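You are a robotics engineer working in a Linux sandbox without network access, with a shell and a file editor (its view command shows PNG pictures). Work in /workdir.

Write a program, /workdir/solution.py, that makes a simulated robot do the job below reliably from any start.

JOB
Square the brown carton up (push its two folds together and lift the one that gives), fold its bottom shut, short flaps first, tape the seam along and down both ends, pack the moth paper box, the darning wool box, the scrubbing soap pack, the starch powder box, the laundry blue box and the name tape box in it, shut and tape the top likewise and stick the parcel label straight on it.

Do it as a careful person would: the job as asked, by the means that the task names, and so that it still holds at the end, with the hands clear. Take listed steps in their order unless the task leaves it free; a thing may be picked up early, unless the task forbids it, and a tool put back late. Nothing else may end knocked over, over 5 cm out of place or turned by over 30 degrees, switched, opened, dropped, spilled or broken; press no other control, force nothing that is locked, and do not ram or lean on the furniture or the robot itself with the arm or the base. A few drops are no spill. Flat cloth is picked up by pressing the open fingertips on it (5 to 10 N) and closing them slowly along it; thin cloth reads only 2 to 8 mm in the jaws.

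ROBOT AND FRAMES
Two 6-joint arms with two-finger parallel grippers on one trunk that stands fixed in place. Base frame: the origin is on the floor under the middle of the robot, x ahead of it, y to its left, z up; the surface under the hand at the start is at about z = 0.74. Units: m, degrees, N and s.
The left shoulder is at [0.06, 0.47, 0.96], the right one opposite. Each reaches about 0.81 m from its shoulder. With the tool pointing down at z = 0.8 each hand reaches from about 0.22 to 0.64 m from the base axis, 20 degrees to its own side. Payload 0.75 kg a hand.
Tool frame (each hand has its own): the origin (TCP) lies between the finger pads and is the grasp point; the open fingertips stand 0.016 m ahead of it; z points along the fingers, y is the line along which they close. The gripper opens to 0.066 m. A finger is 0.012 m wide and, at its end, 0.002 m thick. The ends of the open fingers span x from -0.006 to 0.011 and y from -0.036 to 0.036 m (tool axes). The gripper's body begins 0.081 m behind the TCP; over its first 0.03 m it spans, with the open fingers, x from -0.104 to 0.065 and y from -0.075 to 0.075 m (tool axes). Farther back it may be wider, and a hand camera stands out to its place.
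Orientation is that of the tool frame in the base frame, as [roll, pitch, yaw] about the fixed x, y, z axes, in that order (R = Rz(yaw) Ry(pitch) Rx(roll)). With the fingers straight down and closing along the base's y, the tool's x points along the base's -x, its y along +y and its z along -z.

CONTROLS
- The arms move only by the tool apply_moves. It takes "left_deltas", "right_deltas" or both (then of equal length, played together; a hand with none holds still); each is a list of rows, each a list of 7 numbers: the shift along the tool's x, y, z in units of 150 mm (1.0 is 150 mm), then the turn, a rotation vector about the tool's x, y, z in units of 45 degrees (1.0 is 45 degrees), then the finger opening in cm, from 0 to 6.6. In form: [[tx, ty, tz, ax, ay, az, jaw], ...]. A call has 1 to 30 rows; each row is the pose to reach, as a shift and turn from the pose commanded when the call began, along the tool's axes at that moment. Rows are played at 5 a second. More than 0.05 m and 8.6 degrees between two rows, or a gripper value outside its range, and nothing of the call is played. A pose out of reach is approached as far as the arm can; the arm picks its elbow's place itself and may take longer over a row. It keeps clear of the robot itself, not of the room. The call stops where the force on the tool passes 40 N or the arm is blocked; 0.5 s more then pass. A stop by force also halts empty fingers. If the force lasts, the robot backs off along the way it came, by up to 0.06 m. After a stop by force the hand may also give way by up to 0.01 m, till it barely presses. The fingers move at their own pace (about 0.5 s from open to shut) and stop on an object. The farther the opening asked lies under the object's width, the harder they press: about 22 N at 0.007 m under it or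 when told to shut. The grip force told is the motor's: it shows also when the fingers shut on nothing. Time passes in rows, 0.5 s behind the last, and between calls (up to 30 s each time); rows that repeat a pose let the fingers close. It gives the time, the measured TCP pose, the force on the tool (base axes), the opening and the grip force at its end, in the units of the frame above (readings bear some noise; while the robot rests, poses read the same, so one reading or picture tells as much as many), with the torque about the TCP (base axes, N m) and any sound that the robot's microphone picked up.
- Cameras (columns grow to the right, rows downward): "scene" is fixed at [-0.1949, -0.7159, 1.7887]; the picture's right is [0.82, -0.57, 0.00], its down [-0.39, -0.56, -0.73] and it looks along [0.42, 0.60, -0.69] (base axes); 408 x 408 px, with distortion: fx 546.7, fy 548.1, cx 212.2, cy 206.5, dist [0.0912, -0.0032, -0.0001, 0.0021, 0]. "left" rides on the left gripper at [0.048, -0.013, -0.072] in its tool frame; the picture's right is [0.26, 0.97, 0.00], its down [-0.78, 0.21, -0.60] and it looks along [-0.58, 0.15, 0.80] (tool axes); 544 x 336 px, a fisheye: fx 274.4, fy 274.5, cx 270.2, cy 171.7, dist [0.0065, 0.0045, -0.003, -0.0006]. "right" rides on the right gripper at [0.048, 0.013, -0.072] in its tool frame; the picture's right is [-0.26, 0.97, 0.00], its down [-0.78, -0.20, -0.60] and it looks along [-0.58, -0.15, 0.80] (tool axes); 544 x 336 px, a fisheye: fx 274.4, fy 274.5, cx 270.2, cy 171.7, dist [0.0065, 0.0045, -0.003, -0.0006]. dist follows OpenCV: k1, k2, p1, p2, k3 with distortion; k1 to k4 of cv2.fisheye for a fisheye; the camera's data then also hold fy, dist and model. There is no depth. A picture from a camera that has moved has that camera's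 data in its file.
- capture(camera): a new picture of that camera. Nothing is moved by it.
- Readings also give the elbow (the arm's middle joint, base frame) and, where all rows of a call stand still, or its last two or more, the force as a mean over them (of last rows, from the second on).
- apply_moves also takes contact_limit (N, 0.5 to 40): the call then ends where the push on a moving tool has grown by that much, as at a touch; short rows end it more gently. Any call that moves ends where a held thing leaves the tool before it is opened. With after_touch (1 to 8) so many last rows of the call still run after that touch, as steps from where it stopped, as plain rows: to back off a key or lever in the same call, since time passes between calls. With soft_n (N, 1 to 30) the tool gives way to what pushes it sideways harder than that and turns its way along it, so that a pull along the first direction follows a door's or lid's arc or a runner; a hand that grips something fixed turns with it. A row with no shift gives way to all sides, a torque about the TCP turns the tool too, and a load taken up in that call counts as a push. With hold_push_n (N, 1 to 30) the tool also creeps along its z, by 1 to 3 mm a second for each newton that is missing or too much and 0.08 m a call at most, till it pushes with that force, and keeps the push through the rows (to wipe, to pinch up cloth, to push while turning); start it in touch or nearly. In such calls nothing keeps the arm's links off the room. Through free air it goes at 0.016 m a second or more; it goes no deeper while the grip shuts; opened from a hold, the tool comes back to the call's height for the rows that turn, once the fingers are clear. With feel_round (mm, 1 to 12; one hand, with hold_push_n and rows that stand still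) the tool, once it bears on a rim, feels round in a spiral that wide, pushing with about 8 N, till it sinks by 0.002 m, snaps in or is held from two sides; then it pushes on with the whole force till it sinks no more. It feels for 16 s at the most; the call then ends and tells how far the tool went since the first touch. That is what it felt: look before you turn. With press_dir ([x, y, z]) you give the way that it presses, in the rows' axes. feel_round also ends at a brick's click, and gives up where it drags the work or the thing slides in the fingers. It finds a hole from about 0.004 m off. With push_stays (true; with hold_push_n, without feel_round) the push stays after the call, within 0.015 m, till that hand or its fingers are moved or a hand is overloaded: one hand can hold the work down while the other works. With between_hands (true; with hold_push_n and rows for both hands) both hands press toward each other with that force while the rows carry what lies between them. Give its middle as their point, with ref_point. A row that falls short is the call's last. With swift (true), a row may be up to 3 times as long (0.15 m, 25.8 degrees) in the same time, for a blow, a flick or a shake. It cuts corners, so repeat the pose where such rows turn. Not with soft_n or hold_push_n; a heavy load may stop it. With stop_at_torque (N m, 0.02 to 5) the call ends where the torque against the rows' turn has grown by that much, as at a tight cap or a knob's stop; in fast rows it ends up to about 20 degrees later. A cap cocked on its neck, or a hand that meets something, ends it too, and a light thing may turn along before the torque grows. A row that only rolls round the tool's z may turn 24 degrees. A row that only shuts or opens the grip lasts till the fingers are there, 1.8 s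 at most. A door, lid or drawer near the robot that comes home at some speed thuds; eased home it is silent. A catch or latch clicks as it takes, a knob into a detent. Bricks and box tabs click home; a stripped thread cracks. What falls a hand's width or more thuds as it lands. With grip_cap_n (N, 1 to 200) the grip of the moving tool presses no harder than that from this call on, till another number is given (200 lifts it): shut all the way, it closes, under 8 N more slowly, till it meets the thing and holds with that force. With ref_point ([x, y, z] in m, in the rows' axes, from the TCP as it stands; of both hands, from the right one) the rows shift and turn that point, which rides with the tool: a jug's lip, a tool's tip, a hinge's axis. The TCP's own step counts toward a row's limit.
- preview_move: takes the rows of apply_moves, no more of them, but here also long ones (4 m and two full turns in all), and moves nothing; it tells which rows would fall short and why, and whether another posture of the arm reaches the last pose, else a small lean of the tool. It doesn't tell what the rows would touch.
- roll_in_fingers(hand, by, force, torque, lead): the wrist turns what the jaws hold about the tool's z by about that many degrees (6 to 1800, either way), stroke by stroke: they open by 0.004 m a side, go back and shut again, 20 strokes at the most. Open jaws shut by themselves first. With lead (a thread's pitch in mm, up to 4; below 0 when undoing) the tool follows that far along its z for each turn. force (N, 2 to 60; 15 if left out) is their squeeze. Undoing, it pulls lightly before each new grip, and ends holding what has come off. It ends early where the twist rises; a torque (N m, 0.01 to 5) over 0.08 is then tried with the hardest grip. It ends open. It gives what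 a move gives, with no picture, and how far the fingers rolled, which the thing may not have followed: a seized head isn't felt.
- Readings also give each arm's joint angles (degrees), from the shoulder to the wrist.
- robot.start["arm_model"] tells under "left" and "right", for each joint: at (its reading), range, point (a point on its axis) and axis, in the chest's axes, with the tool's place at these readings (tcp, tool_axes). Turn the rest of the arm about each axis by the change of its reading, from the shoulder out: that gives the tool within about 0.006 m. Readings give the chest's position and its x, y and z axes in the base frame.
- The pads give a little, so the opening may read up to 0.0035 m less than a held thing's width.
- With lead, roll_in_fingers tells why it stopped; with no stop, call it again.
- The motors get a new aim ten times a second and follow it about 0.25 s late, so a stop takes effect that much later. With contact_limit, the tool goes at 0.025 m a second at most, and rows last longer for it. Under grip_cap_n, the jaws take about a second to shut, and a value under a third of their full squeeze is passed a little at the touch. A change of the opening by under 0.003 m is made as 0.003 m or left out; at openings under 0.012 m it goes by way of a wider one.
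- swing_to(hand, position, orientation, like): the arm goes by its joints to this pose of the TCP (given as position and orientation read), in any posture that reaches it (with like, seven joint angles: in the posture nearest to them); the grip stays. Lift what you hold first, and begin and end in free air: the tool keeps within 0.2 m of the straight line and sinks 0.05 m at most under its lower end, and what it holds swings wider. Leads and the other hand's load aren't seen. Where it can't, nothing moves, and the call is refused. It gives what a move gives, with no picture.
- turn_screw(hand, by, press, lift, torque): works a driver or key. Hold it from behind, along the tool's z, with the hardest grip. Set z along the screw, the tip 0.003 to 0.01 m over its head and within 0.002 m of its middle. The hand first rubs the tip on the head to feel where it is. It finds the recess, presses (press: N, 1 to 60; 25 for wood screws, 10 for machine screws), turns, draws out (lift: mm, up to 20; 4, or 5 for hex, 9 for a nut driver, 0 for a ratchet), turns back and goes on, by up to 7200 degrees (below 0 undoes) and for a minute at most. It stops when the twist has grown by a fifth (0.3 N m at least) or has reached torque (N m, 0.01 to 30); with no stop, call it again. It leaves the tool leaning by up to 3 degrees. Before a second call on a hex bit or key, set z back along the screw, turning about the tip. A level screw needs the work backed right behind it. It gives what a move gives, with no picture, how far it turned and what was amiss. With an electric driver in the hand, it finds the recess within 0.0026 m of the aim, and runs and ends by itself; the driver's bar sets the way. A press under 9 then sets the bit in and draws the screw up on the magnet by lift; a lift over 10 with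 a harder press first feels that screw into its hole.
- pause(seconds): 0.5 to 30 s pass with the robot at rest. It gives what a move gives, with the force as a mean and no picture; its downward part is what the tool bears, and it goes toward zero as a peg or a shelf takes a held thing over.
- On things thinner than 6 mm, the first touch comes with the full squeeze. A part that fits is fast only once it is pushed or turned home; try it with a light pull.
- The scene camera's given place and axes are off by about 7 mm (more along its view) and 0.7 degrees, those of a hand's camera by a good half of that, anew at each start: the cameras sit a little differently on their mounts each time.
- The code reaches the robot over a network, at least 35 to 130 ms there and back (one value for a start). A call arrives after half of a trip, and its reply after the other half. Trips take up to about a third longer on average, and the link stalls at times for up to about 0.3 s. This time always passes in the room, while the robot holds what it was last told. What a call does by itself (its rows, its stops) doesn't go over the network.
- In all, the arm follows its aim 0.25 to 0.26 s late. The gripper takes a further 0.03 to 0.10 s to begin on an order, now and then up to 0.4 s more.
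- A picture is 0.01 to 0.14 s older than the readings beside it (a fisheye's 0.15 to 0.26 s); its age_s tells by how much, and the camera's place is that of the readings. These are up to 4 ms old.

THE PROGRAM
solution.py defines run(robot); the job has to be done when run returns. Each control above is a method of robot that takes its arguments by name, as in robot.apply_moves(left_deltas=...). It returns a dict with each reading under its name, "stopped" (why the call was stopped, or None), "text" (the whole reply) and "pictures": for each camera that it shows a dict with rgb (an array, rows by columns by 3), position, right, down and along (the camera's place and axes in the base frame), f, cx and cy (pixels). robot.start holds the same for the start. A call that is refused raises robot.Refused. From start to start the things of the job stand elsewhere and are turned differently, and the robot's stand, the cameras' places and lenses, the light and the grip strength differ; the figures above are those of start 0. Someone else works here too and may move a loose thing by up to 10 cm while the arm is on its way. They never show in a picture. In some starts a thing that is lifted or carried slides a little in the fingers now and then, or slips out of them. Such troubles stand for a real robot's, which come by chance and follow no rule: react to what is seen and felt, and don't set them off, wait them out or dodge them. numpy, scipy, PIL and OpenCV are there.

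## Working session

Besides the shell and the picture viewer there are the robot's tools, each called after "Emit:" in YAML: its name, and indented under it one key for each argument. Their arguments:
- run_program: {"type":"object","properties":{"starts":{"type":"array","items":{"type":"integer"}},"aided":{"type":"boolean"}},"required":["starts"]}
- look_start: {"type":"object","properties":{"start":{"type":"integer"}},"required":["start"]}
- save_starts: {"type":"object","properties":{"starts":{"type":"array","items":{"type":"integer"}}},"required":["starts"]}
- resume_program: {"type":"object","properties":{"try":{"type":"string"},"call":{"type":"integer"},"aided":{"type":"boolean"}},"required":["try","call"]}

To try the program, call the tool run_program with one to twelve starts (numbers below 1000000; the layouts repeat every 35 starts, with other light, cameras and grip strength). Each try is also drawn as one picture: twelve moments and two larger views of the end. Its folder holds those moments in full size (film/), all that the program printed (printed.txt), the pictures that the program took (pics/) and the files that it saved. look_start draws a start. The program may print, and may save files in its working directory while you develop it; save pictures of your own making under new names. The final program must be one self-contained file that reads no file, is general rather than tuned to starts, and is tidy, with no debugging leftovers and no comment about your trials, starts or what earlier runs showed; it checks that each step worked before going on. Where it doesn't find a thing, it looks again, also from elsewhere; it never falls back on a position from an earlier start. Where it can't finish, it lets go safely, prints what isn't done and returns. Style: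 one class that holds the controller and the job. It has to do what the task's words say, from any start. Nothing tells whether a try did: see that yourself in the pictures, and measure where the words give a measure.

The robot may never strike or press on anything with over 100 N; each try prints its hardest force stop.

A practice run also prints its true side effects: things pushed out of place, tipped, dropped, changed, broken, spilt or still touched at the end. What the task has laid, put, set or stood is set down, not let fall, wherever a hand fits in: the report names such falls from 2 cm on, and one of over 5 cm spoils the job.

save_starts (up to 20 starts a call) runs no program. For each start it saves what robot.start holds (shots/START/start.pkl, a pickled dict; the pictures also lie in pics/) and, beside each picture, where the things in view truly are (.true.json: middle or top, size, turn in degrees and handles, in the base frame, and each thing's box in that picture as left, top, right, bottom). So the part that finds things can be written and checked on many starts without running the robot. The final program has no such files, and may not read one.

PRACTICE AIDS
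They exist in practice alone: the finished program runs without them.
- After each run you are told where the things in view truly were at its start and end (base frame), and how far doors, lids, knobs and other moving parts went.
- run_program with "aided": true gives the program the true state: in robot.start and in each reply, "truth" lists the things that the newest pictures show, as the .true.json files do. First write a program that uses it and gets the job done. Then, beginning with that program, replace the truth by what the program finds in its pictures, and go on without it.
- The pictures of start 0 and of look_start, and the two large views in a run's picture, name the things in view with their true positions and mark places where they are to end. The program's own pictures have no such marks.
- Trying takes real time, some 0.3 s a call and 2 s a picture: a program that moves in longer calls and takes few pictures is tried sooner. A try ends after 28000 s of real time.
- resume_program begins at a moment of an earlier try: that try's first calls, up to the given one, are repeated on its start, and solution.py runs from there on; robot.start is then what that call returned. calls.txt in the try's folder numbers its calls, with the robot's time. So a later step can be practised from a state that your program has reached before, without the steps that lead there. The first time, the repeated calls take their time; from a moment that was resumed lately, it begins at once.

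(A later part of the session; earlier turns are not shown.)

```bash
cd /workdir; cat src/64_seal.py src/66_pack.py src/90_run.py
```

```text
    # ------------------------------------------------------------ flaps and tape

    def rim(self):
        """The height above the table of the long flaps' creases at the end that is up."""
        return HEIGHT + (FLAP if self.carton.attitude == INVERTED else CARD / 2)

    def upper_flaps(self):
        return self.carton.flaps[int(self.carton.attitude == UPRIGHT)]

    def flap(self, hand, long):
        """Which of the flaps that are up a hand works on."""
        left = hand == "left"
        return 2 * (left != (self.carton.attitude == UPRIGHT)) if long else 1 + 2 * left

    def bend(self, long, ways, goals, seconds):
        """Bend a flap with each hand that has a goal, hold it so that the crease sets, and let it spring back."""
        flaps = self.upper_flaps()
        ways = {hand: self.at_carton(ways(flaps[self.flap(hand, long)], goal), hand) for hand, goal in goals.items()}
        self.travel(**{hand: there for hand, (there, _) in ways.items()})
        stopped = self.move(**{hand: there[1] for hand, (there, _) in ways.items()})
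        self.settle(*ways)
        if stopped or self.move(**{hand: there[2:] for hand, (there, _) in ways.items()}, step=0.012):
            raise Failed("a flap does not give")
        self.call("pause", seconds=seconds)
        self.move(**{hand: back for hand, (_, back) in ways.items()}, step=0.015)
        for hand, goal in goals.items():
            flaps[self.flap(hand, long)] = 0.635 * (goal - 6) if goal > 0 else 0.47 * goal
        self.expect()

    def flare(self):
        """Bend the long flaps outward, so that the hand fits in between them."""
        def at(angle, force=0.0, gap=0.0):
            return long_flap_aim(self.rim(), angle, -1, force, gap)

        def ways(start, goal):
            return ([raised(at(start, gap=0.015), 0.06), at(start, gap=0.015),
                     *(at(angle, 6 * (angle != start)) for angle in np.linspace(start, goal, 7))],
                    [*map(at, np.linspace(goal + 10, -10, 6)), raised(at(-10), 0.06)])

        self.bend(True, ways, dict.fromkeys(HANDS, -56), 1)

    def fold_short_flaps(self):
        """In the packed carton the flaps go only as far down as the items let them."""
        def at(angle, radius=0.06, force=0.0):
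            return short_flap_aim(self.rim() - CARD, angle, radius, force)

        def ways(start, goal):
            return ([raised(at(start - 25, 0.07), 0.06), at(start - 25, 0.07),
                     *(at(angle, force=4.5 * (angle > start)) for angle in np.linspace(start, goal, 11))],
                    [*map(at, np.linspace(goal - 15, 0.5 * goal, 5)), at(20, 0.13)])

        self.bend(False, ways, dict(zip(HANDS, (148, 104 if self.carton.attitude == UPRIGHT else 148))), 22)

    def fold_long_flaps(self, hands=HANDS):
        def at(angle, force=0.0, gap=0.0):
            return long_flap_aim(self.rim(), angle, 1, force, gap, -52 - self.carton.pose[2])

        def ways(start, goal):
            angles = np.minimum(goal, np.linspace(start, goal if start < 35 else 4 * goal - 3 * start, 11))  # a folded flap leads
            return ([raised(at(start, gap=0.018), 0.06), at(start, gap=0.018), *(at(angle, 6 * (angle > start)) for angle in angles)],
                    [*map(at, range(80, 29, -10)), raised(at(30), 0.06)])

        self.bend(True, ways, dict.fromkeys(hands, 90), 12)
        self.upper_flaps()[SHORT_FLAPS] = 88

    def fold_over(self):
        """The right hand holds its short flap down, and the left one folds a long flap over it."""
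        start = self.upper_flaps()[self.flap("right", False)]
        path = [holding_aim(self.rim() - CARD, angle, 4 * (angle > start)) for angle in (start - 25, start, 80, 96)]
        path = self.at_carton([raised(path[0], 0.06), *path], "right")
        self.travel(right=path)
        self.go("right", path[1])
        self.settle("right")
        self.go("right", path[2:], step=0.008)
        self.fold_long_flaps(["left"])
        self.go("right", [Aim(path[-1].p - 0.09 * path[-1].R[:, 2], push=ZERO), raised(path[0], 0.03)])

    def pin(self):
        """Press both long flaps shut with the left hand's open fingers, near the left end."""
        def at(up, force=0.0):
            return aim(vec(-0.07, 0, self.rim() + CARD / 2 + up), leaning(45), TIP, 6.6, -force * UP)

        self.travel(left=self.at_carton([at(0.085), at(0)]))
        self.settle("left")
        self.go("left", self.at_carton([at(0), at(0, 22)]), step=0.008)
        self.upper_flaps()[LONG_FLAPS] = 90
        self.expect()

    def tape_end(self, aside=0.0, nearer=0.0):
        """Roll tape up the right end and along the seam to past its middle, and cut it by lifting the gun.

        The roller is aimed beside the seam, since the load pushes it over; `aside` and `nearer` (the end) vary the aim."""
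        seat, across, edge = GUN_SEAT, 0, LONG / 2 + CARD + 0.0115

        def at(x, z, slope=105, force=0):
            return self.at_carton(roller_aim(vec(x, across + aside - 0.011, self.rim() + CARD / 2 + z), slope, seat, -force * UP))

        self.gun_place = self.plan_gun_place()
        self.take_gun()
        self.travel(right=[at(0.17, 0.06), at(0.15, -0.037), at(0.09, -0.037), at(0.107, 0.03, 95), at(-0.022, 0.01, 98)])
        seat = self.see_seat()
        if seat[1] > 0.04 or not -9 < seat[0] < 18:
            raise Failed("the tape gun is askew in the fingers")
        self.pin()
        for across, depth in ((0, 0.042), (0, 0.05), (-0.01, 0.045), (0.01, 0.045), (0, 0.058)):
            self.go("right", at(edge + 0.02, -0.037))
            self.settle("right")
            self.heard = []
            self.go("right", [at(edge - depth, -0.037), at(edge - depth, -0.002)], step=0.005)  # the gun gives in the fingers
            if "rip" in " ".join(self.heard):
                break
            self.go("right", at(edge + 0.02, -0.002))
        else:
            raise Failed("the tape does not take")
        x = max(0.098, edge + 0.011 - depth) + nearer
        self.go("right", [at(edge - depth, 0.035, 103), at(x + 0.002, 0.032, 95), at(x + 0.002, 0.02, 95),
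                          at(x, 0.012, 95, 7), at(0.075, 0.012, 95, 7)], step=0.005)
        if np.linalg.norm((self.pose("right")[0] - self.arm["right"].p)[:2]) > 0.016:
            self.go("right", at(edge + 0.02, 0.03))
            raise Failed("the roller caught on the edge")
        self.go("right", [at(0.045, 0.012, 95, 7), at(-0.022, 0.012, 98, 7)], step=0.006)
        self.go("right", at(-0.02, 0.13, 110), step=0.012)
        self.go("right", at(0.2, 0.15, 110))
        self.shift("left", 0.1 * UP, push=ZERO)
        self.put_gun()

    def taped(self, hand):
        """Whether tape shows down the end of the carton on this hand's side and along that half of the seam."""
        top, pose = self.rim() + CARD / 2, self.carton.pose + (0, 0, 180 * (hand == "left"))
        wall = [(LONG / 2 + CARD, 0, top - down) for down in np.linspace(0.01, 0.035, 6)]
        seam = [(x, 0, top) for x in np.linspace(-0.005, 0.11, 16)]
        covered = [np.zeros((2, len(line)), bool) for line in (wall, seam)]
        for turned in (10, 35) if self.upper_flaps()[LONG_FLAPS].min() > 75 else ():
            view = self.look(hand, set_down([vec(0.08, 0, top)], *pose)[0], 0.3, (45, 55), (SIDE[hand] * turned,))
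            for line, found in zip((wall, seam), covered):
                saturation, seen = shows(view, "saturation", set_down([np.add(line, y * Y) for y in (-0.009, 0.009, -0.055, 0.055)], *pose))
                if seen[2:].any():
                    found |= seen[:2] & (saturation[:2] > np.median(saturation[2:][seen[2:]]) + 0.1)
            if min(found.mean() for found in covered) > 0.85:
                return True
        return False

    def tape(self):
        """Tape the seam with two strips that overlap in its middle, each from one end of the carton."""
        aims, tried = itertools.cycle(((0, 0), (0, 0.006), (0.007, 0), (-0.006, -0.005))), False
        way = next(aims)
        for _ in range(12):
            self.stow_gun()
            self.fold_flaps()
            if not self.taped("right"):
                way = next(aims) if tried else way
                tried = self.attempt(self.tape_end, *way) or tried
            elif not self.taped("left"):
                tried = False
                self.spin()
            else:
                self.upper_flaps()[:] = 90
                return
        raise Failed("the tape is not all there")

    def spread_flaps(self):
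        """Leave the carton at the work place with its long flaps leaning outward; gives the last views."""
        for _ in range(4):
            views = self.centre_carton()
            if self.upper_flaps()[LONG_FLAPS].max() < -12:
                return views
            self.flare()
        raise Failed("the long flaps do not stay apart")

    def fold_flaps(self):
        """Fold the flaps that are up, the short ones first."""
        for _ in range(7):
            self.centre_carton()
            short, long = self.upper_flaps()[SHORT_FLAPS], self.upper_flaps()[LONG_FLAPS]
            if short.min() < 40:
                self.flare() if long.max() > -12 else self.fold_short_flaps()
            elif long.min() > 35:
                return
            elif self.carton.attitude == UPRIGHT and long.max() < 35:
                self.fold_over()
            else:
                self.fold_long_flaps()
        raise Failed("the flaps do not stay folded")

    # ------------------------------------------------------------ packing

    def contains(self, views, name):
        """Whether an item's colour shows inside the open carton."""
        inside = set_down([resting(cuboid((LONG - 0.02, SHORT - 0.02, 0.04)))], *self.carton.pose)
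        opening = set_down([cuboid((LONG, SHORT, 0.001), HEIGHT * UP)], *self.carton.pose)
        return sum(np.count_nonzero(patches(view, ITEMS[name][0]).cells & (beyond(view, inside, view.rays) < 0)
                                    & (beyond(view, opening, view.rays) < 0)) for view in views) > 20

    def put_in(self, name):
        if not self.ready(name):
            self.make_room()
        easy, hand, grip = self.packing_choice(name, self.blocks[name])
        if easy < 0:
            raise Failed(f"the {name} is out of reach")
        self.take_item(name, hand, grip)
        block, (behind, across, below), side = self.blocks[name], SLOTS[name], -SIDE[hand]
        height, flip = block.top - TABLE, rz(heading(grip.R[:, 2]))
        along, across = side * (LONG / 2 - behind - block.size[0] / 2), side * across

        def at(x, share, z, tilt):
            turned = rx(np.copysign(tilt, across)) @ flip
            return self.at_carton(Aim(vec(x, share * across, z) + turned @ (grip.p - UP * height / 2), turned @ grip.R), hand)

        z, entry = 2 * CARD + below + block.size[1] / 2 * sind(20) + height / 2 * cosd(20), along - 0.022 * side
        path = [at(0.4 * entry - 0.07, 0, 0.24, 0), at(0.4 * entry - 0.02, 0.25, 0.225, 5), at(0.6 * entry, 0.6, 0.16, 15),
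                at(entry, 1, z + 0.04 + 0.03 * (not below), 20), at(entry, 1, z + 0.012, 20)]
        self.travel(**{hand: path})
        self.check_hold(hand)
        self.go(hand, path[1:], step=0.015)
        self.settle(hand)
        self.go(hand, at(along + 0.004 * side, 1, z + 0.012, 20), step=0.006)
        self.lower(hand, at(along + 0.001 * side, 1, z, 20))
        self.release(hand, 100 * block.size[1] + 0.9)
        self.go(hand, [at(along, 1, z + 0.045, 20), *path[2::-1]], step=0.015)

    def pack(self):
        """Put the items in, one after the other, and see each lie inside."""
        self.spread_flaps()
        for name in [name for name in ITEMS if name in self.blocks]:
            for _ in range(7):
                signs = self.attempt(self.put_in, name), self.contains(self.spread_flaps(), name)
                if all(signs) or any(signs) and not self.spot(name):
                    break
            else:
                raise Failed(f"the {name} is not in the carton")
            del self.blocks[name]
            self.stranded.discard(name)

    # ------------------------------------------------------------ the label

    def label_place(self):
        """Where the label belongs: along the seam on the near flap, its gripped end to the right."""
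        x, y, yaw = self.carton.pose
        return vec(*(rz(yaw) @ vec(0.04, -0.042, 0))[:2] + (x, y), yaw + 180)

    def plan_label(self):
        """The plainest pinch that both takes the label off the feeder and lays it on the carton."""
        below = self.blocks["carton"]._replace(top=TABLE + SHUT_HEIGHT - 0.012)
        pinches = itertools.product((0, 15, -15, 30, -30, 45, -45), (20, 30, 40, 50), (1, -1))
        pinches = sorted(pinches, key=lambda pinch: abs(pinch[0]) / 1.5 + pinch[1])
        for least, (skew, pitch, roll) in itertools.product((0.5, 0), pinches):
            if (merit("right", placed(label_way_off(skew, pitch, roll), *self.blocks[LABEL].pose), self.obstacles(LABEL, "feeder")) > least
                    and merit("right", placed(label_way_down(skew, roll), *self.label_place()), [below, *self.obstacles("carton")]) > least):
                return skew, pitch, roll
        raise Failed("the label is out of reach")

    def take_label(self):
        self.withdraw("left")
        self.seek(LABEL)
        skew, pitch, roll = self.plan_label()
        before, pinch, *away = path = placed(label_way_off(skew, pitch, roll), *self.blocks[LABEL].pose)
        self.travel(right=[raised(before, 0.06), *path])
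        self.go("right", before)
        self.settle("right")
        self.go("right", pinch, step=0.006)
        self.settle("right")
        self.grip("right", 0, 6, grip_cap_n=200)
        self.hold("right", points=vec(*itertools.product((-0.04, 0.04), (-0.03 * roll,), (0.12,))))
        self.go("right", away[0]._replace(jaw=0), step=0.005)
        self.go("right", away[1]._replace(jaw=0), step=0.01)
        return label_way_down(skew, roll)

    def see_label(self, held):
        """How far the label, held above its place or lying on it, is off that place: x and y in its axes, and its turn."""
        x, y, yaw = self.label_place()
        view = self.look("left", vec(x, y, TABLE + SHUT_HEIGHT + 0.06 * held), 0.28, (20, 35))
        grip = vec(0.057 - 0.102 * cosd(36), 0, SHUT_HEIGHT + 0.102 * sind(36) + 0.04) if held else vec(-0.045, 0, SHUT_HEIGHT)

        def shape(off):
            sheet = cuboid((*LABEL_SIZE, 0.0005), 0.045 * X) @ ry(off[3]).T + grip
            return set_down([sheet @ rz(off[2]).T + (*off[:2], 0)], x, y, yaw)

        score, off = fit([view], "white", shape, [vec(0, 0, turned, 36 * held) for turned in (0, -20, 20)],
                         vec(0.015, 0.015, 12, 8 if held else 0.5))
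        return off[:3] if score > 0.65 else None

    def dab(self, *places):
        """Press the label on with the left hand's open fingertips, at these places along it; they stay on the last."""
        def at(x, up, force=0.0):
            return placed(aim(vec(x, 0, SHUT_HEIGHT + up), rz(180) @ leaning(30), TIP, 4.2, -force * UP), *self.label_place())

        if not self.arm["left"].push.any():
            self.travel(left=[at(places[0], 0.05)])
        for x in places:
            self.shift("left", 0.015 * UP, push=ZERO)
            self.go("left", at(x, 0.015))
            self.settle("left")
            self.go("left", [at(x, 0.002), at(x, -0.002, 7)], step=0.005)

    def lay_label(self):
        path, (x, y, yaw) = self.take_label(), self.label_place()
        self.travel(right=placed(path, x, y, yaw))
        self.settle("right")
        off = self.see_label(held=True)
        if off is not None:
            (x, y, _), yaw = vec(x, y, 0) - rz(yaw - off[2]) @ vec(*off[:2], 0), yaw - off[2]
        path = placed(path, x, y, yaw)
        self.go("right", path[0])
        self.settle("right")
        self.go("right", path[1:], step=0.006)
        self.dab(0.04, 0.003)
        self.release("right", 0.8)
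        back = -unit(path[-1].R[:, 2] * (1, 1, 0))
        self.shift("right", 0.03 * back, step=0.005)
        self.shift("right", 0.08 * back + 0.06 * UP)

    def stick_label(self):
        self.see_carton()
        if self.see_label(held=False) is None:
            self.lay_label()
        self.dab(-0.022, -0.045)
        self.shift("left", 0.08 * UP, push=ZERO)
        self.see_carton()
        off = self.see_label(held=False)
        if off is None:
            raise Failed("the label is not on the carton")
        if abs(off[2]) > 5:
            print("The label is not straight.")

    # ------------------------------------------------------------ the job

    def return_gun(self):
        """Put the gun back where it was found; the parcel makes way if it has to."""
        if self.gun_home.gap(self.blocks["carton"]) < 0.04:
            self.bench = self.bench + (0, 0.08, 0)
            self.centre_carton()
        self.gun_place = self.gun_home
        self.stow_gun()

    def run(self):
        steps = [("find the things", self.survey), ("make room", self.make_room), ("square the carton", self.square),
                 ("turn it bottom up", self.turn_to, INVERTED), ("fold the bottom", self.fold_flaps), ("tape the bottom", self.tape),
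                 ("make room", self.make_room), ("turn it upright", self.turn_to, UPRIGHT), ("pack it", self.pack),
                 ("fold the top", self.fold_flaps), ("tape the top", self.tape), ("stick the label on", self.stick_label),
                 ("put the tape gun back", self.return_gun)]
        try:
            while steps:
                self.insist(*steps[0][1:])
                steps.pop(0)
        except (Failed, self.robot.Refused) as trouble:
            print(f"Stopped: {trouble}. Not done: {', '.join(step[0] for step in steps)}.")
        self.finish()

    def finish(self):
        """Let go of everything and take the hands away."""
        for step in (self.let_go, lambda: self.withdraw("left"), lambda: self.withdraw("right")):
            try:
                step()
            except (Failed, self.robot.Refused) as trouble:
                print(f"While clearing the hands: {trouble}.")


def run(robot):
    Packer(robot).run()
```

```bash
cd /workdir; cat src/30_models.py src/50_sight.py; cat dev/tail.py
```

```text
# ---------------------------------------------------------------- the things' shapes

ITEMS = {"moth paper box": ("green", (0.09, 0.054, 0.024)), "darning wool box": ("purple", (0.088, 0.05, 0.03)),
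         "scrubbing soap pack": ("yellow", (0.085, 0.052, 0.034)), "starch powder box": ("pink", (0.08, 0.05, 0.038)),
         "laundry blue box": ("blue", (0.075, 0.048, 0.03)), "name tape box": ("red", (0.07, 0.042, 0.026))}
GUN, LABEL = "tape gun", "parcel label"
CUBE = np.array(list(itertools.product((0, 1), repeat=3)), float)
LONG, SHORT, HEIGHT, FLAP, CARD = 0.24, 0.17, 0.101, 0.0855, 0.0035
SHUT_HEIGHT = HEIGHT + 2 * CARD
LABEL_SIZE, FEEDER_TOP = (0.114, 0.076), 0.075
# The carton's axes run along its long walls, from its bottom to its top, and from its front to its back wall.
# Its attitude is its turn about the first of them, starting from how it lies at first.
LYING, INVERTED, UPRIGHT = 0, -90, 90
BOTTOM, TOP = 0, 1
LONG_FLAPS, SHORT_FLAPS = np.s_[0::2], np.s_[1::2]


def cuboid(size, centre=(0, 0, 0)):
    return (CUBE - 0.5) * size + centre


def carton_plates(attitude, wall, flaps):
    """Walls and flaps of the carton about its middle; flaps holds four angles for each end."""
    long_side, short_side, axis = vec(LONG, 0, 0), SHORT * vec(cosd(wall), 0, sind(wall)), vec(0, 1, 0)
    corner, plates = -(long_side + short_side) / 2, []
    for index, side in enumerate((long_side, short_side, -long_side, -short_side)):
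        along = unit(side)
        out = vec(along[2], 0, -along[0])
        plates.append(corner - axis * HEIGHT / 2 + CUBE @ [side, axis * HEIGHT, out * CARD])
        for end, angle in zip((-axis, axis), flaps[:, index]):
            hinge = corner + along * 0.004 + out * CARD / 2 + end * (HEIGHT / 2 - CARD * (index % 2))
            reach, face = end * cosd(angle) - out * sind(angle), out * cosd(angle) + end * sind(angle)
            plates.append(hinge - face * CARD / 2 + CUBE @ [side - along * 0.008, reach * FLAP, face * CARD])
        corner = corner + side
    return np.array(plates) @ rx(attitude).T


def resting(solids):
    return solids - UP * solids[..., 2].min()


def set_down(solids, x, y, yaw):
    R = rz(yaw)
    return [corners @ R.T + (x, y, TABLE) for corners in solids]


def measure_carton(views, attitude, starts, guess):
    """The agreement, pose, wall angle and flap angles that fit the views best; only flaps that stand up are measured."""
    free = np.zeros((2, 4), bool)
    free[int(attitude == UPRIGHT)] = attitude != LYING
    free &= guess < 75
    flaps = guess.copy()

    def shape(x):
        flaps[free] = x[4:]
        return set_down(resting(carton_plates(attitude, x[3], flaps)), *x[:3])

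    spread = vec(0.03, 0.03, 15, 20 if attitude == LYING else 3, *[12] * free.sum())
    score, x = fit(views, "carton", shape, [vec(*start, *guess[free]) for start in starts], spread, 0.87)
    flaps[free] = x[4:]
    return score, x[:3], x[3], flaps


# The red parts of the gun as it lies on its side, nose along x: its handle and the hub of its roll.
HANDLE_SIZE = (0.1275, 0.02, 0.03)
GUN_SHAPE = [cuboid(HANDLE_SIZE, (-0.0897, -0.0176, 0.028)),
             np.array([(0.034 + 0.0357 * cosd(a), 0.009 + 0.0357 * sind(a), 0.053) for a in range(0, 360, 15)])]
GUN_SIZE = (0.307, 0.125, 0.058)
LABEL_SHAPE = [cuboid((*LABEL_SIZE, 0.0005), (0, 0, FEEDER_TOP))]


def forms(name):
    """A thing's colour, and its solids and size for each way in which it may rest."""
    if name == GUN:
        return "gun", [(GUN_SHAPE, GUN_SIZE)]
    if name == LABEL:
        return "white", [(LABEL_SHAPE, (*LABEL_SIZE, FEEDER_TOP))]
    colour, (length, width, height) = ITEMS[name]
    return colour, [([resting(cuboid(size))], size) for size in ((length, width, height), (length, height, width))]


def in_plain_sight(view, colour, solids):
    """Whether each of the solids is near and shows most of itself."""
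    for corners in solids:
        middle = corners.mean(axis=0)
        inner = middle + np.multiply.outer((0.3, 0.7), corners - middle)
        if np.linalg.norm(middle - view.origin) > 0.55 or shows(view, colour, inner)[0].mean() < 0.6:
            return False
    return True


def recognise(views, name, expected=None):
    """The block of a thing that the views show, or None."""
    colour, options = forms(name)
    best = 0.7, None
    for solids, size in options:
        starts = [vec(*expected.pose)] if expected else []
        starts += [vec(x, y, yaw) for x, y in spots(views, colour, 0.7 * size[2], 3 + len(views) // 2)
                   for yaw in range(0, 360 if name == GUN else 180, 45)]
        score, x = fit(views, colour, lambda x: set_down(solids, *x), starts, vec(0.03, 0.03, 30))
        if score > best[0] and any(in_plain_sight(view, colour, set_down(solids, *x)) for view in views):
            near = expected.yaw if expected and name in ITEMS else 0
            yaw = near + wrap(x[2] - near, 360 if name == GUN else 180)
            best = score, Block(vec(*x[:2], TABLE), yaw, size[:2], TABLE + size[2])
        if best[0] > 0.85:
            break
    return best[1]


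def find_handle(views):
    """The free end of the gun's handle and its direction toward the nose, however the gun lies; or None."""
    def shape(x):
        return [cuboid(HANDLE_SIZE) @ (rz(x[3]) @ ry(x[4]) @ rx(x[5])).T + x[:3]]

    def hub_toward(direction):
        points = x[:3] + 0.125 * direction + np.vstack([cuboid(size) for size in np.linspace(0.01, 0.09, 9)])
        return sum(weight * shows(view, colour, points)[0].sum()
                   for view in views for colour, weight in (("gun", 4), ("yellow", 1), ("carton", 1)))

    starts = [vec(x, y, TABLE + 0.04, yaw, 0, 20) for x, y in spots(views, "gun", 0.04, 2 + len(views)) for yaw in range(0, 180, 45)]
    score, x = fit(views, "gun", shape, starts, vec(0.04, 0.04, 0.03, 30, 12, 40))
    if score < 0.72 or not -0.005 < x[2] - TABLE < 0.2:
        return None
    along = rz(x[3]) @ ry(x[4]) @ X
    along = max((along, -along), key=hub_toward)
    return x[:3] - HANDLE_SIZE[0] / 2 * along, along

    # ------------------------------------------------------------ seeing

    def capture(self, hand):
        picture = self.call("capture", camera=hand)["pictures"][hand]
        return place(view_of(hand, self.reading(hand), picture), self.arm[hand].fault)

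    def viewpoints(self, hand, target, distance, slants, turns, rolls):
        """Joint angles from which a hand's camera sees the target above the fingers."""
        eye, mount = self.cameras[hand]
        home = heading(SHOULDER[hand] - target)
        for slant, turned, roll in itertools.product(slants, turns, rolls):
            look = rz(home + turned) @ ry(slant) @ axes(-UP, X) @ rz(roll)
            R = look @ rx(-10) @ mount.T
            easy, q = posture(hand, [aim(target - distance * look[:, 2], R, eye)])
            if easy > 0.6 and q[4] > 0 and self.room(hand, q)[1:].min() > 0.03:
                yield q

    def view_from(self, hand, q):
        self.arm[hand].jaw = 6.6
        self.travel(**{hand: q})
        return self.capture(hand)

    def look(self, hand, target, distance=0.38, slants=(15, 30, 45), turns=(0, -25, 25), rolls=range(0, 360, 45)):
        """A view of the target from the posture that is nearest."""
        options = (list(self.viewpoints(hand, target, distance, slants, turns, rolls))
                   or list(self.viewpoints(hand, target, distance + 0.06, (10, 30, 50), (0, -40, 40), range(0, 360, 45))))
        if not options:
            raise Failed(f"the {hand} camera has no view of {np.round(target, 2)}")
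        return self.view_from(hand, min(options, key=lambda q: sweep(q - self.arm[hand].q)))

    def tour(self, hand, target, count=7):
        """Views of the target from postures that differ as much as they can."""
        options = list(self.viewpoints(hand, target, 0.37, (5, 25, 42), (-70, -35, 0, 35, 70), range(0, 360, 30)))
        chosen = [self.arm[hand].q]
        for _ in range(count):
            chosen.append(max(options, key=lambda q: min(np.linalg.norm((q - other) * JOINT_SWEEP) for other in chosen)))
        chosen, views = chosen[1:], []
        while chosen:
            chosen.sort(key=lambda q: sweep(q - self.arm[hand].q))
            views.append(self.view_from(hand, chosen.pop(0)))
        return views

    def calibrate(self):
        """Find the flat carton, and from many views of it how far each arm is from its readings."""
        flat = resting(carton_plates(LYING, self.carton.wall, self.carton.flaps))
        for attempt in range(3):
            views = [self.look(hand, vec(0.44, y, TABLE), 0.42, (10 + 10 * attempt, 30), (0,))
                     for hand, y in zip(HANDS, (0.15, -0.05))]
            cells = largest(chart(views, "carton") > 0.4)
            if len(cells) < 1500:
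                continue
            for hand in HANDS:
                self.withdraw(OTHER[hand])
                views += self.tour(hand, cells.mean(axis=0))
            sheet = cv2.morphologyEx(np.uint8(grown(chart(views, "carton") > 0.5, 3)), cv2.MORPH_OPEN,
                                     cv2.getStructuringElement(cv2.MORPH_ELLIPSE, (31, 31)))  # without the tape roll
            middle, size, angle = cv2.minAreaRect(np.float32(largest(sheet > 0)[:, :2]))
            yaw = wrap(angle + 90 * (size[0] > size[1]), 180) - 90

            def shape(x):
                for view in views:
                    place(view, x[3:].reshape(2, 12)[HANDS.index(view.hand)])
                return set_down(flat, *x[:3])

            _, x = fit(views, "carton", shape, [vec(*middle, yaw, *np.zeros(24))], vec(0.03, 0.03, 10, *FAULT_SPREAD, *FAULT_SPREAD))
            if sum(agreement([view], "carton", shape(x)) < 0.9 for view in views) <= 2 + attempt:
                for hand, fault in zip(HANDS, x[3:].reshape(2, 12)):
                    self.arm[hand].fault, self.arm[hand].q = fault, self.arm[hand].q + fault[:6]
                    self.arm[hand].p, self.arm[hand].R = forward(hand, self.arm[hand].q)
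                self.expect(pose=x[:3])
                return views
        raise Failed("the flat carton was not found")

    def survey(self):
        """Find the things, the board, the free part of the table and a place on it to work at."""
        views = self.calibrate()
        for hand, x, y in (("right", 0.42, -0.5), ("right", 0.55, -0.35), ("left", 0.42, 0.55), ("left", 0.55, 0.35)):
            views.append(self.look(hand, vec(x, y, TABLE), 0.42, (10, 25), (0,)))
        carton = under(self.blocks["carton"])
        self.free = chart(views, "table") > 0.3
        middle = np.abs(MAP[0, :, 1]) < 0.5
        edge = MAP[np.argmax((self.free & ~carton)[:, middle].sum(axis=1) > 0.6 * (~carton)[:, middle].sum(axis=1)), 0, 0]
        self.free = shrunk(grown(self.free | carton, 5), 5) & (MAP[..., 0] > edge)
        self.free &= cv2.erode(np.uint8(hulls(self.free)), np.ones((1, 13), np.uint8)) > 0
        self.bench = vec(max(0.38, edge + 0.07), 0.015, -86)
        white = (chart(views, "white") > 0.3) & ~self.free & (MAP[..., 0] > 0.6)
        board = largest(cv2.morphologyEx(np.uint8(grown(white, 3)), cv2.MORPH_OPEN, np.ones((3, 50), np.uint8)) > 0)
        if len(board):
            foot = board[board[:, 0] < board[:, 0].min() + 0.03]
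            low, high = foot.min(axis=0), foot.max(axis=0)
            self.blocks["board"] = Block(vec(low[0] + 0.15, (low[1] + high[1]) / 2), 0, (0.3, high[1] - low[1]), BOARD_TOP)
        for name in (GUN, LABEL, *ITEMS):
            if not any(self.accept(name, recognise(group, name)) for group in (views, *([view] for view in views[::-1]))):
                self.seek(name)
        self.blocks["table"] = self.blocks["table"]._replace(top=TABLE)
        self.gun_home = self.gun_place = self.blocks[GUN]
        self.free |= hulls(self.free) & np.any([under(self.blocks[name], 0.03) for name in (GUN, *ITEMS)], axis=0)

    def accept(self, name, block):
        """Note where a thing was seen, unless that is off the table or it was mistaken for a part of another."""
        if block is None or not on_map(hulls(self.free), block.centre[None])[0] or name != GUN and any(
                self.blocks[other].distances(block.centre[None])[0] < -0.02 for other in (GUN, "board", "carton") if other in self.blocks):
            return False
        self.blocks[name] = block
        if name == LABEL:
            self.blocks["feeder"] = block._replace(centre=block.centre + 0.0256 * rz(block.yaw)[:, 0], size=(0.118, 0.12))
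        return True

    def search(self, name):
        """Views in which a thing may show: first of where it was, then of all the table."""
        known = self.blocks.get(name)
        near = known.centre if known else vec(0.45, 0.4 if name in ITEMS else -0.4, TABLE)
        others = [vec(x, y, TABLE) for x in (0.38, 0.58) for y in (-0.55, -0.33, -0.11, 0.11, 0.33, 0.55)]
        for index, target in enumerate([near, near] + sorted(others, key=lambda other: np.linalg.norm(other - near))):
            yield self.look(HANDS[int(target[1] < 0)], target, rolls=range(index % 2 * 90, 360, 180))

    def spot(self, name):
        """Whether a thing is found on the table; what seems to lie behind the carton's walls is inside them."""
        walls = self.blocks["carton"]._replace(size=(LONG, SHORT), top=min(self.blocks["carton"].top, TABLE + HEIGHT))
        for view in self.search(name):
            block = recognise([view], name, self.blocks.get(name))
            if block and walls.distances(np.linspace(view.origin, block.centre, 40)).min() > 0 and self.accept(name, block):
                return True
        return False

    def seek(self, name):
        if not self.spot(name):
            raise Failed(f"the {name} was not found")

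    def seek_gun(self):
        """Find the gun; gives None if it lies on its plate, else the free end and the direction of its handle."""
        for view in self.search(GUN):
            if self.accept(GUN, recognise([view], GUN, self.blocks[GUN])):
                return None
            handle, views = find_handle([view]), []
            for turned in (-50, 50, 0):
                if handle and handle[0][1] < 0.15:
                    views.append(self.look("right", handle[0] + 0.08 * handle[1], 0.36, (20, 35), (turned, turned / 2)))
                    handle = find_handle(views)
            if views and self.accept(GUN, recognise(views, GUN)):
                return None
            if views and handle:
                self.blocks[GUN] = Block(handle[0] + 0.15 * handle[1], heading(handle[1]), GUN_SIZE[:2], handle[0][2] + 0.08)
                return handle
        raise Failed("the tape gun was not found")

    def see_seat(self):
        """How far the held gun has swung and slid in the fingers, as the left camera sees it."""
        p, R = self.pose("right")
        for turned in (12, 30):
            view = self.look("left", p + R @ in_fingers(ZERO, ZERO), 0.33, (45, 60), (turned,))
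            score, seat = fit([view], "gun", lambda seat: [p + in_fingers(corners, seat) @ R.T for corners in GUN_SHAPE],
                              GUN_SEAT + vec((0, 0, 0), (8, 0.015, 0), (-10, -0.01, 0), (0, 0.04, 0)), vec(8, 0.015, 0.005), 0.85)
            if score > 0.7:
                return seat
        return GUN_SEAT

    def expect(self, **state):
        """Note the state of the carton."""
        carton = self.carton
        vars(carton).update(state)
        corners = resting(carton_plates(carton.attitude, carton.wall, carton.flaps)).reshape(-1, 3)
        self.blocks["carton"] = Block(vec(*carton.pose[:2], TABLE), carton.pose[2], 2 * np.abs(corners[:, :2]).max(axis=0),
                                      TABLE + corners[:, 2].max())

    def see_carton(self, walls=(), attitudes=()):
        """Measure the carton's place and the angles of its walls and of the flaps that are up; gives the views.

        If it is not as expected, these other wall angles and attitudes are tried."""
        carton = self.carton
        guesses = [carton.flaps] + [carton.seen] * bool(np.abs(carton.flaps - carton.seen).max() > 15)
        for attempt in range(3):
            middle = vec(*carton.pose[:2], (TABLE + self.blocks["carton"].top) / 2)
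            views = [self.look(hand, middle, 0.4 + 0.02 * attempt, (25, 40), ((0, -25, 25), (-40,), (40,))[attempt])
                     for hand in HANDS]
            poses = [carton.pose] + [(*spot, carton.pose[2] + turned) for turned in (0, -35, 35, 80)
                                     for spot in spots(views, "carton", middle[2] - TABLE, len(views))]
            starts = [(*pose, wall) for pose in poses for wall in (carton.wall, *walls)]
            for attitude in (carton.attitude, *attitudes):
                score, pose, wall, flaps = max((measure_carton(views, attitude, starts, flaps) for flaps in guesses),
                                               key=lambda option: option[0])
                if score > 0.8:
                    self.expect(pose=pose, attitude=attitude, wall=wall, flaps=flaps, seen=flaps.copy())
                    return views
        raise Failed("the carton is not as it should be")


# ======================================================================= practice only
import pickle, json, os, builtins, traceback
A=np.array
def print(*a,**k):
    if os.path.exists('.link'):
        with open('log.txt','a') as f: builtins.print(*a,file=f)
    else: builtins.print(*a,**k)
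def f3(v,n=3): return '['+' '.join(f'{x:.{n}f}' for x in v)+']'
def conv(x,out):
    if out and isinstance(x,(Block,Aim)): return ('@'+type(x).__name__,*x)
    if not out and type(x) is tuple and x and isinstance(x[0],str) and x[0][0]=='@': return globals()[x[0][1:]](*x[1:])
    if callable(x): return None
    if type(x) is dict: return {k:conv(v,out) for k,v in x.items()}
    if type(x) is list: return [conv(v,out) for v in x]
    if type(x) is SimpleNamespace: return SimpleNamespace(**conv(vars(x),out))
    return x
class Dev(Packer):
    def __init__(s,robot,state=None):
        s.n=0; s.T={}; s.last=[]; s.loud=True; Packer.__init__(s,robot); s.note(robot.start)
        if state:
            st=conv(pickle.load(open('/workdir/runs/'+state+'.state','rb')),False); s.loud=True
            for h in HANDS: vars(s.arm[h]).update(vars(st['arm'][h]))
            vars(s.carton).update(vars(st.pop('carton'))); st.pop('arm'); s.__dict__.update(st)
            s.gun_place=s.gun_place or s.blocks.get(GUN)
            if 'B' in st: s.blocks={k:Block(*b) for k,b in st['B'].items()}
    def note(s,r):
        for t in r.get('truth') or []: s.T[t['name']]=t
    def call(s,name,**kw):
        r=Packer.call(s,name,**kw); s.n+=1; s.note(r); s.reply=r
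        if name=='apply_moves':
            x=[l for l in r['text'].split('\n') if not l.startswith(('time','left_','right_','chest','left joints allow','right joints allow','stops so far')) and 'as much as was asked' not in l]
            if x and not (s.quiet and all('heard' in l for l in x)): print('  >>',s.n,' | '.join(x)[:150])
        return r
    def play(s,tracks,**kw):
        for h,t in tracks.items():
            if not t: return None
            Q=A([s.arm[h].q]+[x[0] for x in t]); w=[]
            if min(margin(q) for q in Q)<1.5: w.append('LIMIT '+f3(min(Q,key=margin),0))
            if np.abs(np.diff(Q,axis=0)).max()>25: w.append('JUMP')
            if max(stretch(h,*forward(h,q)) for q in Q)>REACH-1e-4: w.append('REACH')
            if w: print('  !!',s.n,h,*w)
        q0={h:nearest(h,s.arm[h].q,*s.pose(h)) for h in tracks}; st=Packer.play(s,tracks,**kw)
        with open('data.pkl','ab') as f:
            for h in tracks: a=s.arm[h]; pickle.dump(dict(n=s.n,h=h,st=st,rows=len(tracks[h]),q=a.q,way=a.way,trim=a.trim,push=a.push,q0=q0[h],qm=nearest(h,a.q,*s.pose(h)),qc=nearest(h,a.q,*a.command),F=s.now[h+'_wrist_force']),f)
        if s.film and s.n>=s.film: s.snap('f')
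        return st
    film=0; quiet=False
    def save(s,name):
        pickle.dump(conv({k:v for k,v in s.__dict__.items() if k not in('robot','now','reply')},True),open(name+'.state','wb')); print('CHECKPOINT',name,'call',s.n)
    def show(s,tag='',hands=HANDS):
        for h in ([hands] if isinstance(hands,str) else hands):
            p,R=s.pose(h); a=s.arm[h]
            print(f"{s.n} {tag} {h[0].upper()} p{f3(p)} e{f3((p-a.p)*1000,0)} r{f3(rotvec(R@a.R.T),0)} F{f3(s.now[h+'_wrist_force'],0)} w{s.width(h)*1000:.1f} q{f3(a.q[3:],0)}")
    def capture(s,h):
        v=Packer.capture(s,h); s.last=s.reply.get('truth') or []; cv2.imwrite(f'v{s.n:04d}{h[0]}.png',s.reply['pictures'][h]['rgb'][:,:,::-1])
        pickle.dump(dict(hand=h,q=v.q,pic={k:x for k,x in s.reply['pictures'][h].items() if k!='rgb'},fault=s.arm[h].fault,truth=s.last,way=s.arm[h].way,load=s.arm[h].load,w=s.width(h),tag=getattr(s,'tag','')),open(f'v{s.n:04d}{h[0]}.pkl','wb')); v.n=s.n
        return v
    def pic(s,cam,name=None):
        r=s.call('capture',camera=cam); p=r['pictures'][cam]
        if name: s.keep(p,name,r.get('truth'))
        s.last=r.get('truth') or []
        return p
    def keep(s,p,name,truth=None):
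        cv2.imwrite(f'{name}.png',p['rgb'][:,:,::-1]); json.dump({k:(v.tolist() if hasattr(v,'tolist') else v) for k,v in p.items() if k!='rgb'}|{'truth':truth,'read':{k:v for k,v in s.now.items() if k.startswith(('left_','right_'))}},open(name+'.json','w'))
    def tell(s,tag=''):
        o=[]
        for t in s.last:
            n=t['name']
            if n=='brown carton': o.append(f"C{f3(t['centre'])} yaw{t['yaw']} tilt{t['tilt']}")
            elif n.startswith('brown carton') and 'now' in t and (abs(t['now'])>3 or 'wall' in n): o.append(''.join(w[:2] for w in n.split()[2:4])+f"={t['now']:.0f}")
            elif n=='brown carton inside': o.append('in'+f3(t['top'])+f" y{t['yaw']:.0f}")
            elif n=='red tape gun' and t['centre'][2]>0.772: o.append(f"G{f3(t['centre'])} yaw{t['yaw']} tilt{t['tilt']} h{t.get('handles')}")
        print('   T',tag,' '.join(sorted(o)))
    def wall(s):
        a=[180-t['now'] if 'back' in t['name'] else t['now'] for t in s.last if t['name'].endswith('wall') and 'now' in t]
        return a[0] if a else -1
    def snap(s,name,cams=('scene',)):
        seen={}
        for c in cams: s.pic(c,f'{s.n:03d}_{name}_{c[0]}'); seen.update({t['name']:t for t in s.last})
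        s.last=list(seen.values()); s.tell(name)
    def accept(s,name,block):
        ok=Packer.accept(s,name,block); t=s.T.get('red '+name if name==GUN else name)
        if block is None: print('  see',s.n,name[:8],'NONE')
        elif t: print('  see',s.n,name[:8],'ok' if ok else 'REJ',f3(block.centre[:2]),'%.0f'%block.yaw,'err',f3((block.centre[:2]-t['centre'][:2])*1000,0),'%.0f'%wrap(block.yaw-t['yaw'],90),'' if name not in ITEMS or block.size[1]>.04 else 'ON SIDE')
        else: print('  see',s.n,name[:8],'ok' if ok else 'REJ',f3(block.centre[:2]),'%.0f'%block.yaw)
        return ok
    def see_carton(s,*a,**k):
        V=Packer.see_carton(s,*a,**k); c=s.carton
        print('  carton',s.n,f3(c.pose[:2]),'%.0f'%c.pose[2],'wall %.0f'%c.wall,f3(s.upper_flaps(),0),'views',len(V)); s.tell()
        return V
    def steps(s,text):
        for st in text.split(','):
            st=st.strip(); s.insist(getattr(s,st.split("(")[0]),*(eval("("+st.split("(")[1].replace(";",",").replace(")",",)")) if "(" in st else ()))
    def insist(s,step,*a,**k):
        print(f"--- {step.__name__} call {s.n} t={s.now['time']:.0f}"); r=Packer.insist(s,step,*a,**dict(k,tries=s.TRIES))
        if step!=s.let_go and not any(x.put_back for x in s.arm.values()): s.save(f"c{s.n}")
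        return r
    TRIES=3
    def travel(s,*a,**k):
        if s.n>s.LIMIT: raise KeyboardInterrupt
        return Packer.travel(s,*a,**k)
    LIMIT=1500
    def put_in(s,name):
        print('  put_in',name,s.n); Packer.put_in(s,name); s.save(f"c{s.n}")
    def contains(s,views,name):
        r=Packer.contains(s,views,name); t=s.T.get(name)
        print('  contains',name[:8],r,t and (f3(t['centre']),t['yaw'],t.get('tilt')))
        s.tried=getattr(s,'tried',())+(name,); return r
    def taped(s,h):
        r=Packer.taped(s,h); print('  taped',s.n,h,r); return r
    def see_seat(s):
        r=Packer.see_seat(s); print('  seat',s.n,f3(r)); return r
    def seek_gun(s):
        r=Packer.seek_gun(s); t=s.T.get('red tape gun')
        if r: print('  handle',s.n,f3(r[0]+.064*r[1]),'%.0f'%heading(r[1]),t and (t.get('handles'),t['yaw'],t['tilt']))
        return r
    def tape_end(s,*a):
        print('  tape_end',s.n,a); s.save(f"c{s.n}"); Packer.tape_end(s,*a)
    def see_label(s,held):
        r=Packer.see_label(s,held); print('  label',s.n,held,r is not None and f3(r)); return r

def run(robot):
    try: trial(robot)
    except BaseException as e: print('CRASH','\n'.join(l for l in traceback.format_exc().split('\n') if '~~' not in l and '^^' not in l)[-900:])
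```

```bash
cd /workdir; grep -nE "^(---|Mishap|Stopped|CRASH)|handle|tape gun|seat" runs/103_start48/log.txt | grep -v "let_go" | tail -75 | cut -c1-170; cat dev/exp.py | head -70; ls runs/103_start48/*.state | tr '\n' ' '
```

```text
244:  see 910 tape gun NONE
245:  see 916 tape gun NONE
246:  handle 916 [0.474 -0.489 0.785] 120 ([[0.481, -0.505, 0.772]], 126.0, 90)
247:Mishap: the handle of the tape gun was not gripped.
249:  see 926 tape gun NONE
250:  see 932 tape gun NONE
251:  handle 932 [0.476 -0.488 0.785] 124 ([[0.483, -0.503, 0.772]], 128.0, 90)
253:  see 949 tape gun ok [0.483 -0.336] -1 err [2 4] 1 
259:  see 956 tape gun ok [0.480 -0.336] -2 err [-1 4] 0 
261:Mishap: the tape gun slipped out.
263:  see 968 tape gun ok [0.456 -0.346] 44 err [-2 6] 1 
264:  see 970 tape gun ok [0.456 -0.347] 44 err [-2 5] 1 
265:  see 988 tape gun ok [0.479 -0.345] -1 err [1 5] 1 
271:  see 995 tape gun ok [0.478 -0.346] -1 err [-0 4] 1 
272:  seat 1007 [-9.030 0.000 0.002]
275:  see 1026 tape gun ok [0.486 -0.344] -1 err [1 4] 1 
281:  see 1033 tape gun ok [0.484 -0.345] -1 err [-1 3] 1 
283:Mishap: the tape gun slipped out.
285:  see 1043 tape gun ok [0.451 -0.394] 23 err [-0 6] 1 
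286:Mishap: the tape gun is out of reach.
288:  see 1045 tape gun ok [0.451 -0.395] 23 err [0 5] 1 
289:Mishap: the tape gun is out of reach.
291:  see 1047 tape gun ok [0.451 -0.395] 23 err [0 5] 1 
292:Mishap: the tape gun is out of reach.
294:  see 1049 tape gun ok [0.451 -0.394] 23 err [0 6] 1 
295:Mishap: the tape gun is out of reach.
297:  see 1051 tape gun ok [0.451 -0.395] 23 err [-0 5] 1 
298:Mishap: the tape gun is out of reach.
300:  see 1053 tape gun ok [0.451 -0.395] 23 err [0 5] 1 
301:Mishap: the tape gun is out of reach.
303:  see 1055 tape gun ok [0.451 -0.395] 23 err [-0 5] 1 
304:Mishap: the tape gun is out of reach.
306:  see 1057 tape gun ok [0.451 -0.395] 23 err [-0 5] 1 
307:Mishap: the tape gun is out of reach.
309:  see 1059 tape gun ok [0.451 -0.395] 23 err [0 5] 1 
310:Mishap: the tape gun is out of reach.
312:Mishap: the tape gun does not stay in its place.
314:  see 1061 tape gun ok [0.451 -0.395] 23 err [-0 5] 1 
315:Mishap: the tape gun is out of reach.
317:  see 1063 tape gun ok [0.451 -0.395] 23 err [0 5] 1 
318:Mishap: the tape gun is out of reach.
320:  see 1065 tape gun ok [0.451 -0.395] 23 err [-0 5] 1 
321:Mishap: the tape gun is out of reach.
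323:  see 1067 tape gun ok [0.451 -0.395] 23 err [-0 5] 1 
324:Mishap: the tape gun is out of reach.
326:  see 1069 tape gun ok [0.451 -0.395] 23 err [0 5] 1 
327:Mishap: the tape gun is out of reach.
329:  see 1071 tape gun ok [0.451 -0.395] 23 err [-0 5] 1 
330:Mishap: the tape gun is out of reach.
332:  see 1073 tape gun ok [0.451 -0.395] 23 err [-0 5] 1 
333:Mishap: the tape gun is out of reach.
335:  see 1075 tape gun ok [0.451 -0.395] 23 err [0 5] 1 
336:Mishap: the tape gun is out of reach.
338:  see 1077 tape gun ok [0.450 -0.395] 23 err [-1 5] 1 
339:Mishap: the tape gun is out of reach.
341:Mishap: the tape gun does not stay in its place.
343:  see 1079 tape gun ok [0.451 -0.395] 23 err [-0 5] 1 
344:Mishap: the tape gun is out of reach.
346:  see 1081 tape gun ok [0.451 -0.395] 23 err [-0 5] 1 
347:Mishap: the tape gun is out of reach.
349:  see 1083 tape gun ok [0.451 -0.395] 23 err [-0 5] 1 
350:Mishap: the tape gun is out of reach.
352:  see 1085 tape gun ok [0.451 -0.395] 23 err [-0 5] 1 
353:Mishap: the tape gun is out of reach.
355:  see 1087 tape gun ok [0.451 -0.395] 23 err [-0 5] 1 
356:Mishap: the tape gun is out of reach.
358:  see 1089 tape gun ok [0.451 -0.395] 23 err [-0 5] 1 
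359:Mishap: the tape gun is out of reach.
361:  see 1091 tape gun ok [0.451 -0.395] 23 err [-0 5] 1 
362:Mishap: the tape gun is out of reach.
364:  see 1093 tape gun ok [0.451 -0.395] 23 err [-0 5] 1 
365:Mishap: the tape gun is out of reach.
367:  see 1095 tape gun ok [0.451 -0.395] 23 err [-0 5] 1 
368:Mishap: the tape gun is out of reach.
370:Stopped: the tape gun does not stay in its place. Not done: tape the top, stick the label on, put the tape gun back.
def roller(d,tag):
    d.pic('scene'); g=d.T['red tape gun']; c=d.T['brown carton inside']; s=rz(wrap(c['yaw']+90,180)-90)[:,0]; C=A(g['centre'])-A(c['top']); v=A(g['centre'])-A(g['handles'][0])
    al=np.degrees(np.arctan2(-v[2],v@s))+10.6; x=C@s+.142*cosd(al)-.051*sind(al); z=g['centre'][2]-.142*sind(al)-.051*cosd(al)-TABLE-d.rim()-CARD/2
    a=d.arm['right']; p,R=d.pose('right'); e=p+R@in_fingers(GUN_ROLLER,GUN_SEAT)-a.p-a.R@in_fingers(GUN_ROLLER,GUN_SEAT)
    print(d.n,tag,'x %.0f z %.0f n %.0f sl %.0f'%(x*1e3,z*1e3,1e3*(C+1.5*v)@np.cross(UP,s),al),'roll %.0f'%np.degrees(np.arcsin(v@np.cross(UP,s)/.0935)),'| e %.0f %.0f %.0f'%(e@s*1e3,e@np.cross(UP,s)*1e3,e[2]*1e3),'| F %.0f %.0f'%(A(d.now['right_wrist_force'])@s,d.now['right_wrist_force'][2]),'w %.1f'%(d.width('right')*1e3),'gt',g['tilt'],'y%.0f'%(c['top'][1]*1e3),*d.heard); d.heard=[]
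    return (C+1.5*v)@np.cross(UP,s)
def gunrel(d,tag):
    d.pic('scene'); p,R=d.pose('right'); t=[t for t in d.last if t['name']=='red tape gun']
    print(d.n,tag,'t%.1f'%d.now['time'],'w%.1f'%(1000*d.width('right')),t and (f3((A(t[0]['centre'])-p)@R*1000,0),f3((A(t[0]['handles'][0])-p)@R*1000,0)),d.heard); d.heard=[]
class Fine(Dev):
    quiet=True
    def go(s,h,path,**kw):
        r=Dev.go(s,h,path,**kw)
        if h=='right' and s.arm['right'].thing==GUN and s.arm['left'].push.any():
            keep=list(s.heard); s.heard=keep[s.told if s.told<=len(keep) else 0:]; roller(s,''); s.heard=keep; s.told=len(keep)
        return r
    told=0
def resumed(robot,options,cls=None):
    for o in options:
        run,c=o.split('/'); n=int(re.search(r'\d+',c)[0])
        t=float([l for l in open(f'/workdir/runs/{run}/calls.txt') if l.startswith(f'{n} ')][0].split()[1])
        if abs(t-robot.start['time'])<0.3:
            f=o if os.path.exists(f'/workdir/runs/{o}.state') else f'{run}/ready'
            s=(cls or Fine)(robot,f); s.n=n; return s
runs/103_start48/c1030.state runs/103_start48/c126.state runs/103_start48/c175.state runs/103_start48/c198.state runs/103_start48/c244.state runs/103_start48/c252.state runs/103_start48/c296.state runs/103_start48/c364.state runs/103_start48/c423.state runs/103_start48/c466.state runs/103_start48/c48.state runs/103_start48/c505.state runs/103_start48/c538.state runs/103_start48/c558.state runs/103_start48/c580.state runs/103_start48/c603.state runs/103_start48/c624.state runs/103_start48/c645.state runs/103_start48/c649.state runs/103_start48/c780.state runs/103_start48/c786.state runs/103_start48/c824.state runs/103_start48/c879.state runs/103_start48/c953.state runs/103_start48/c992.state 
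```

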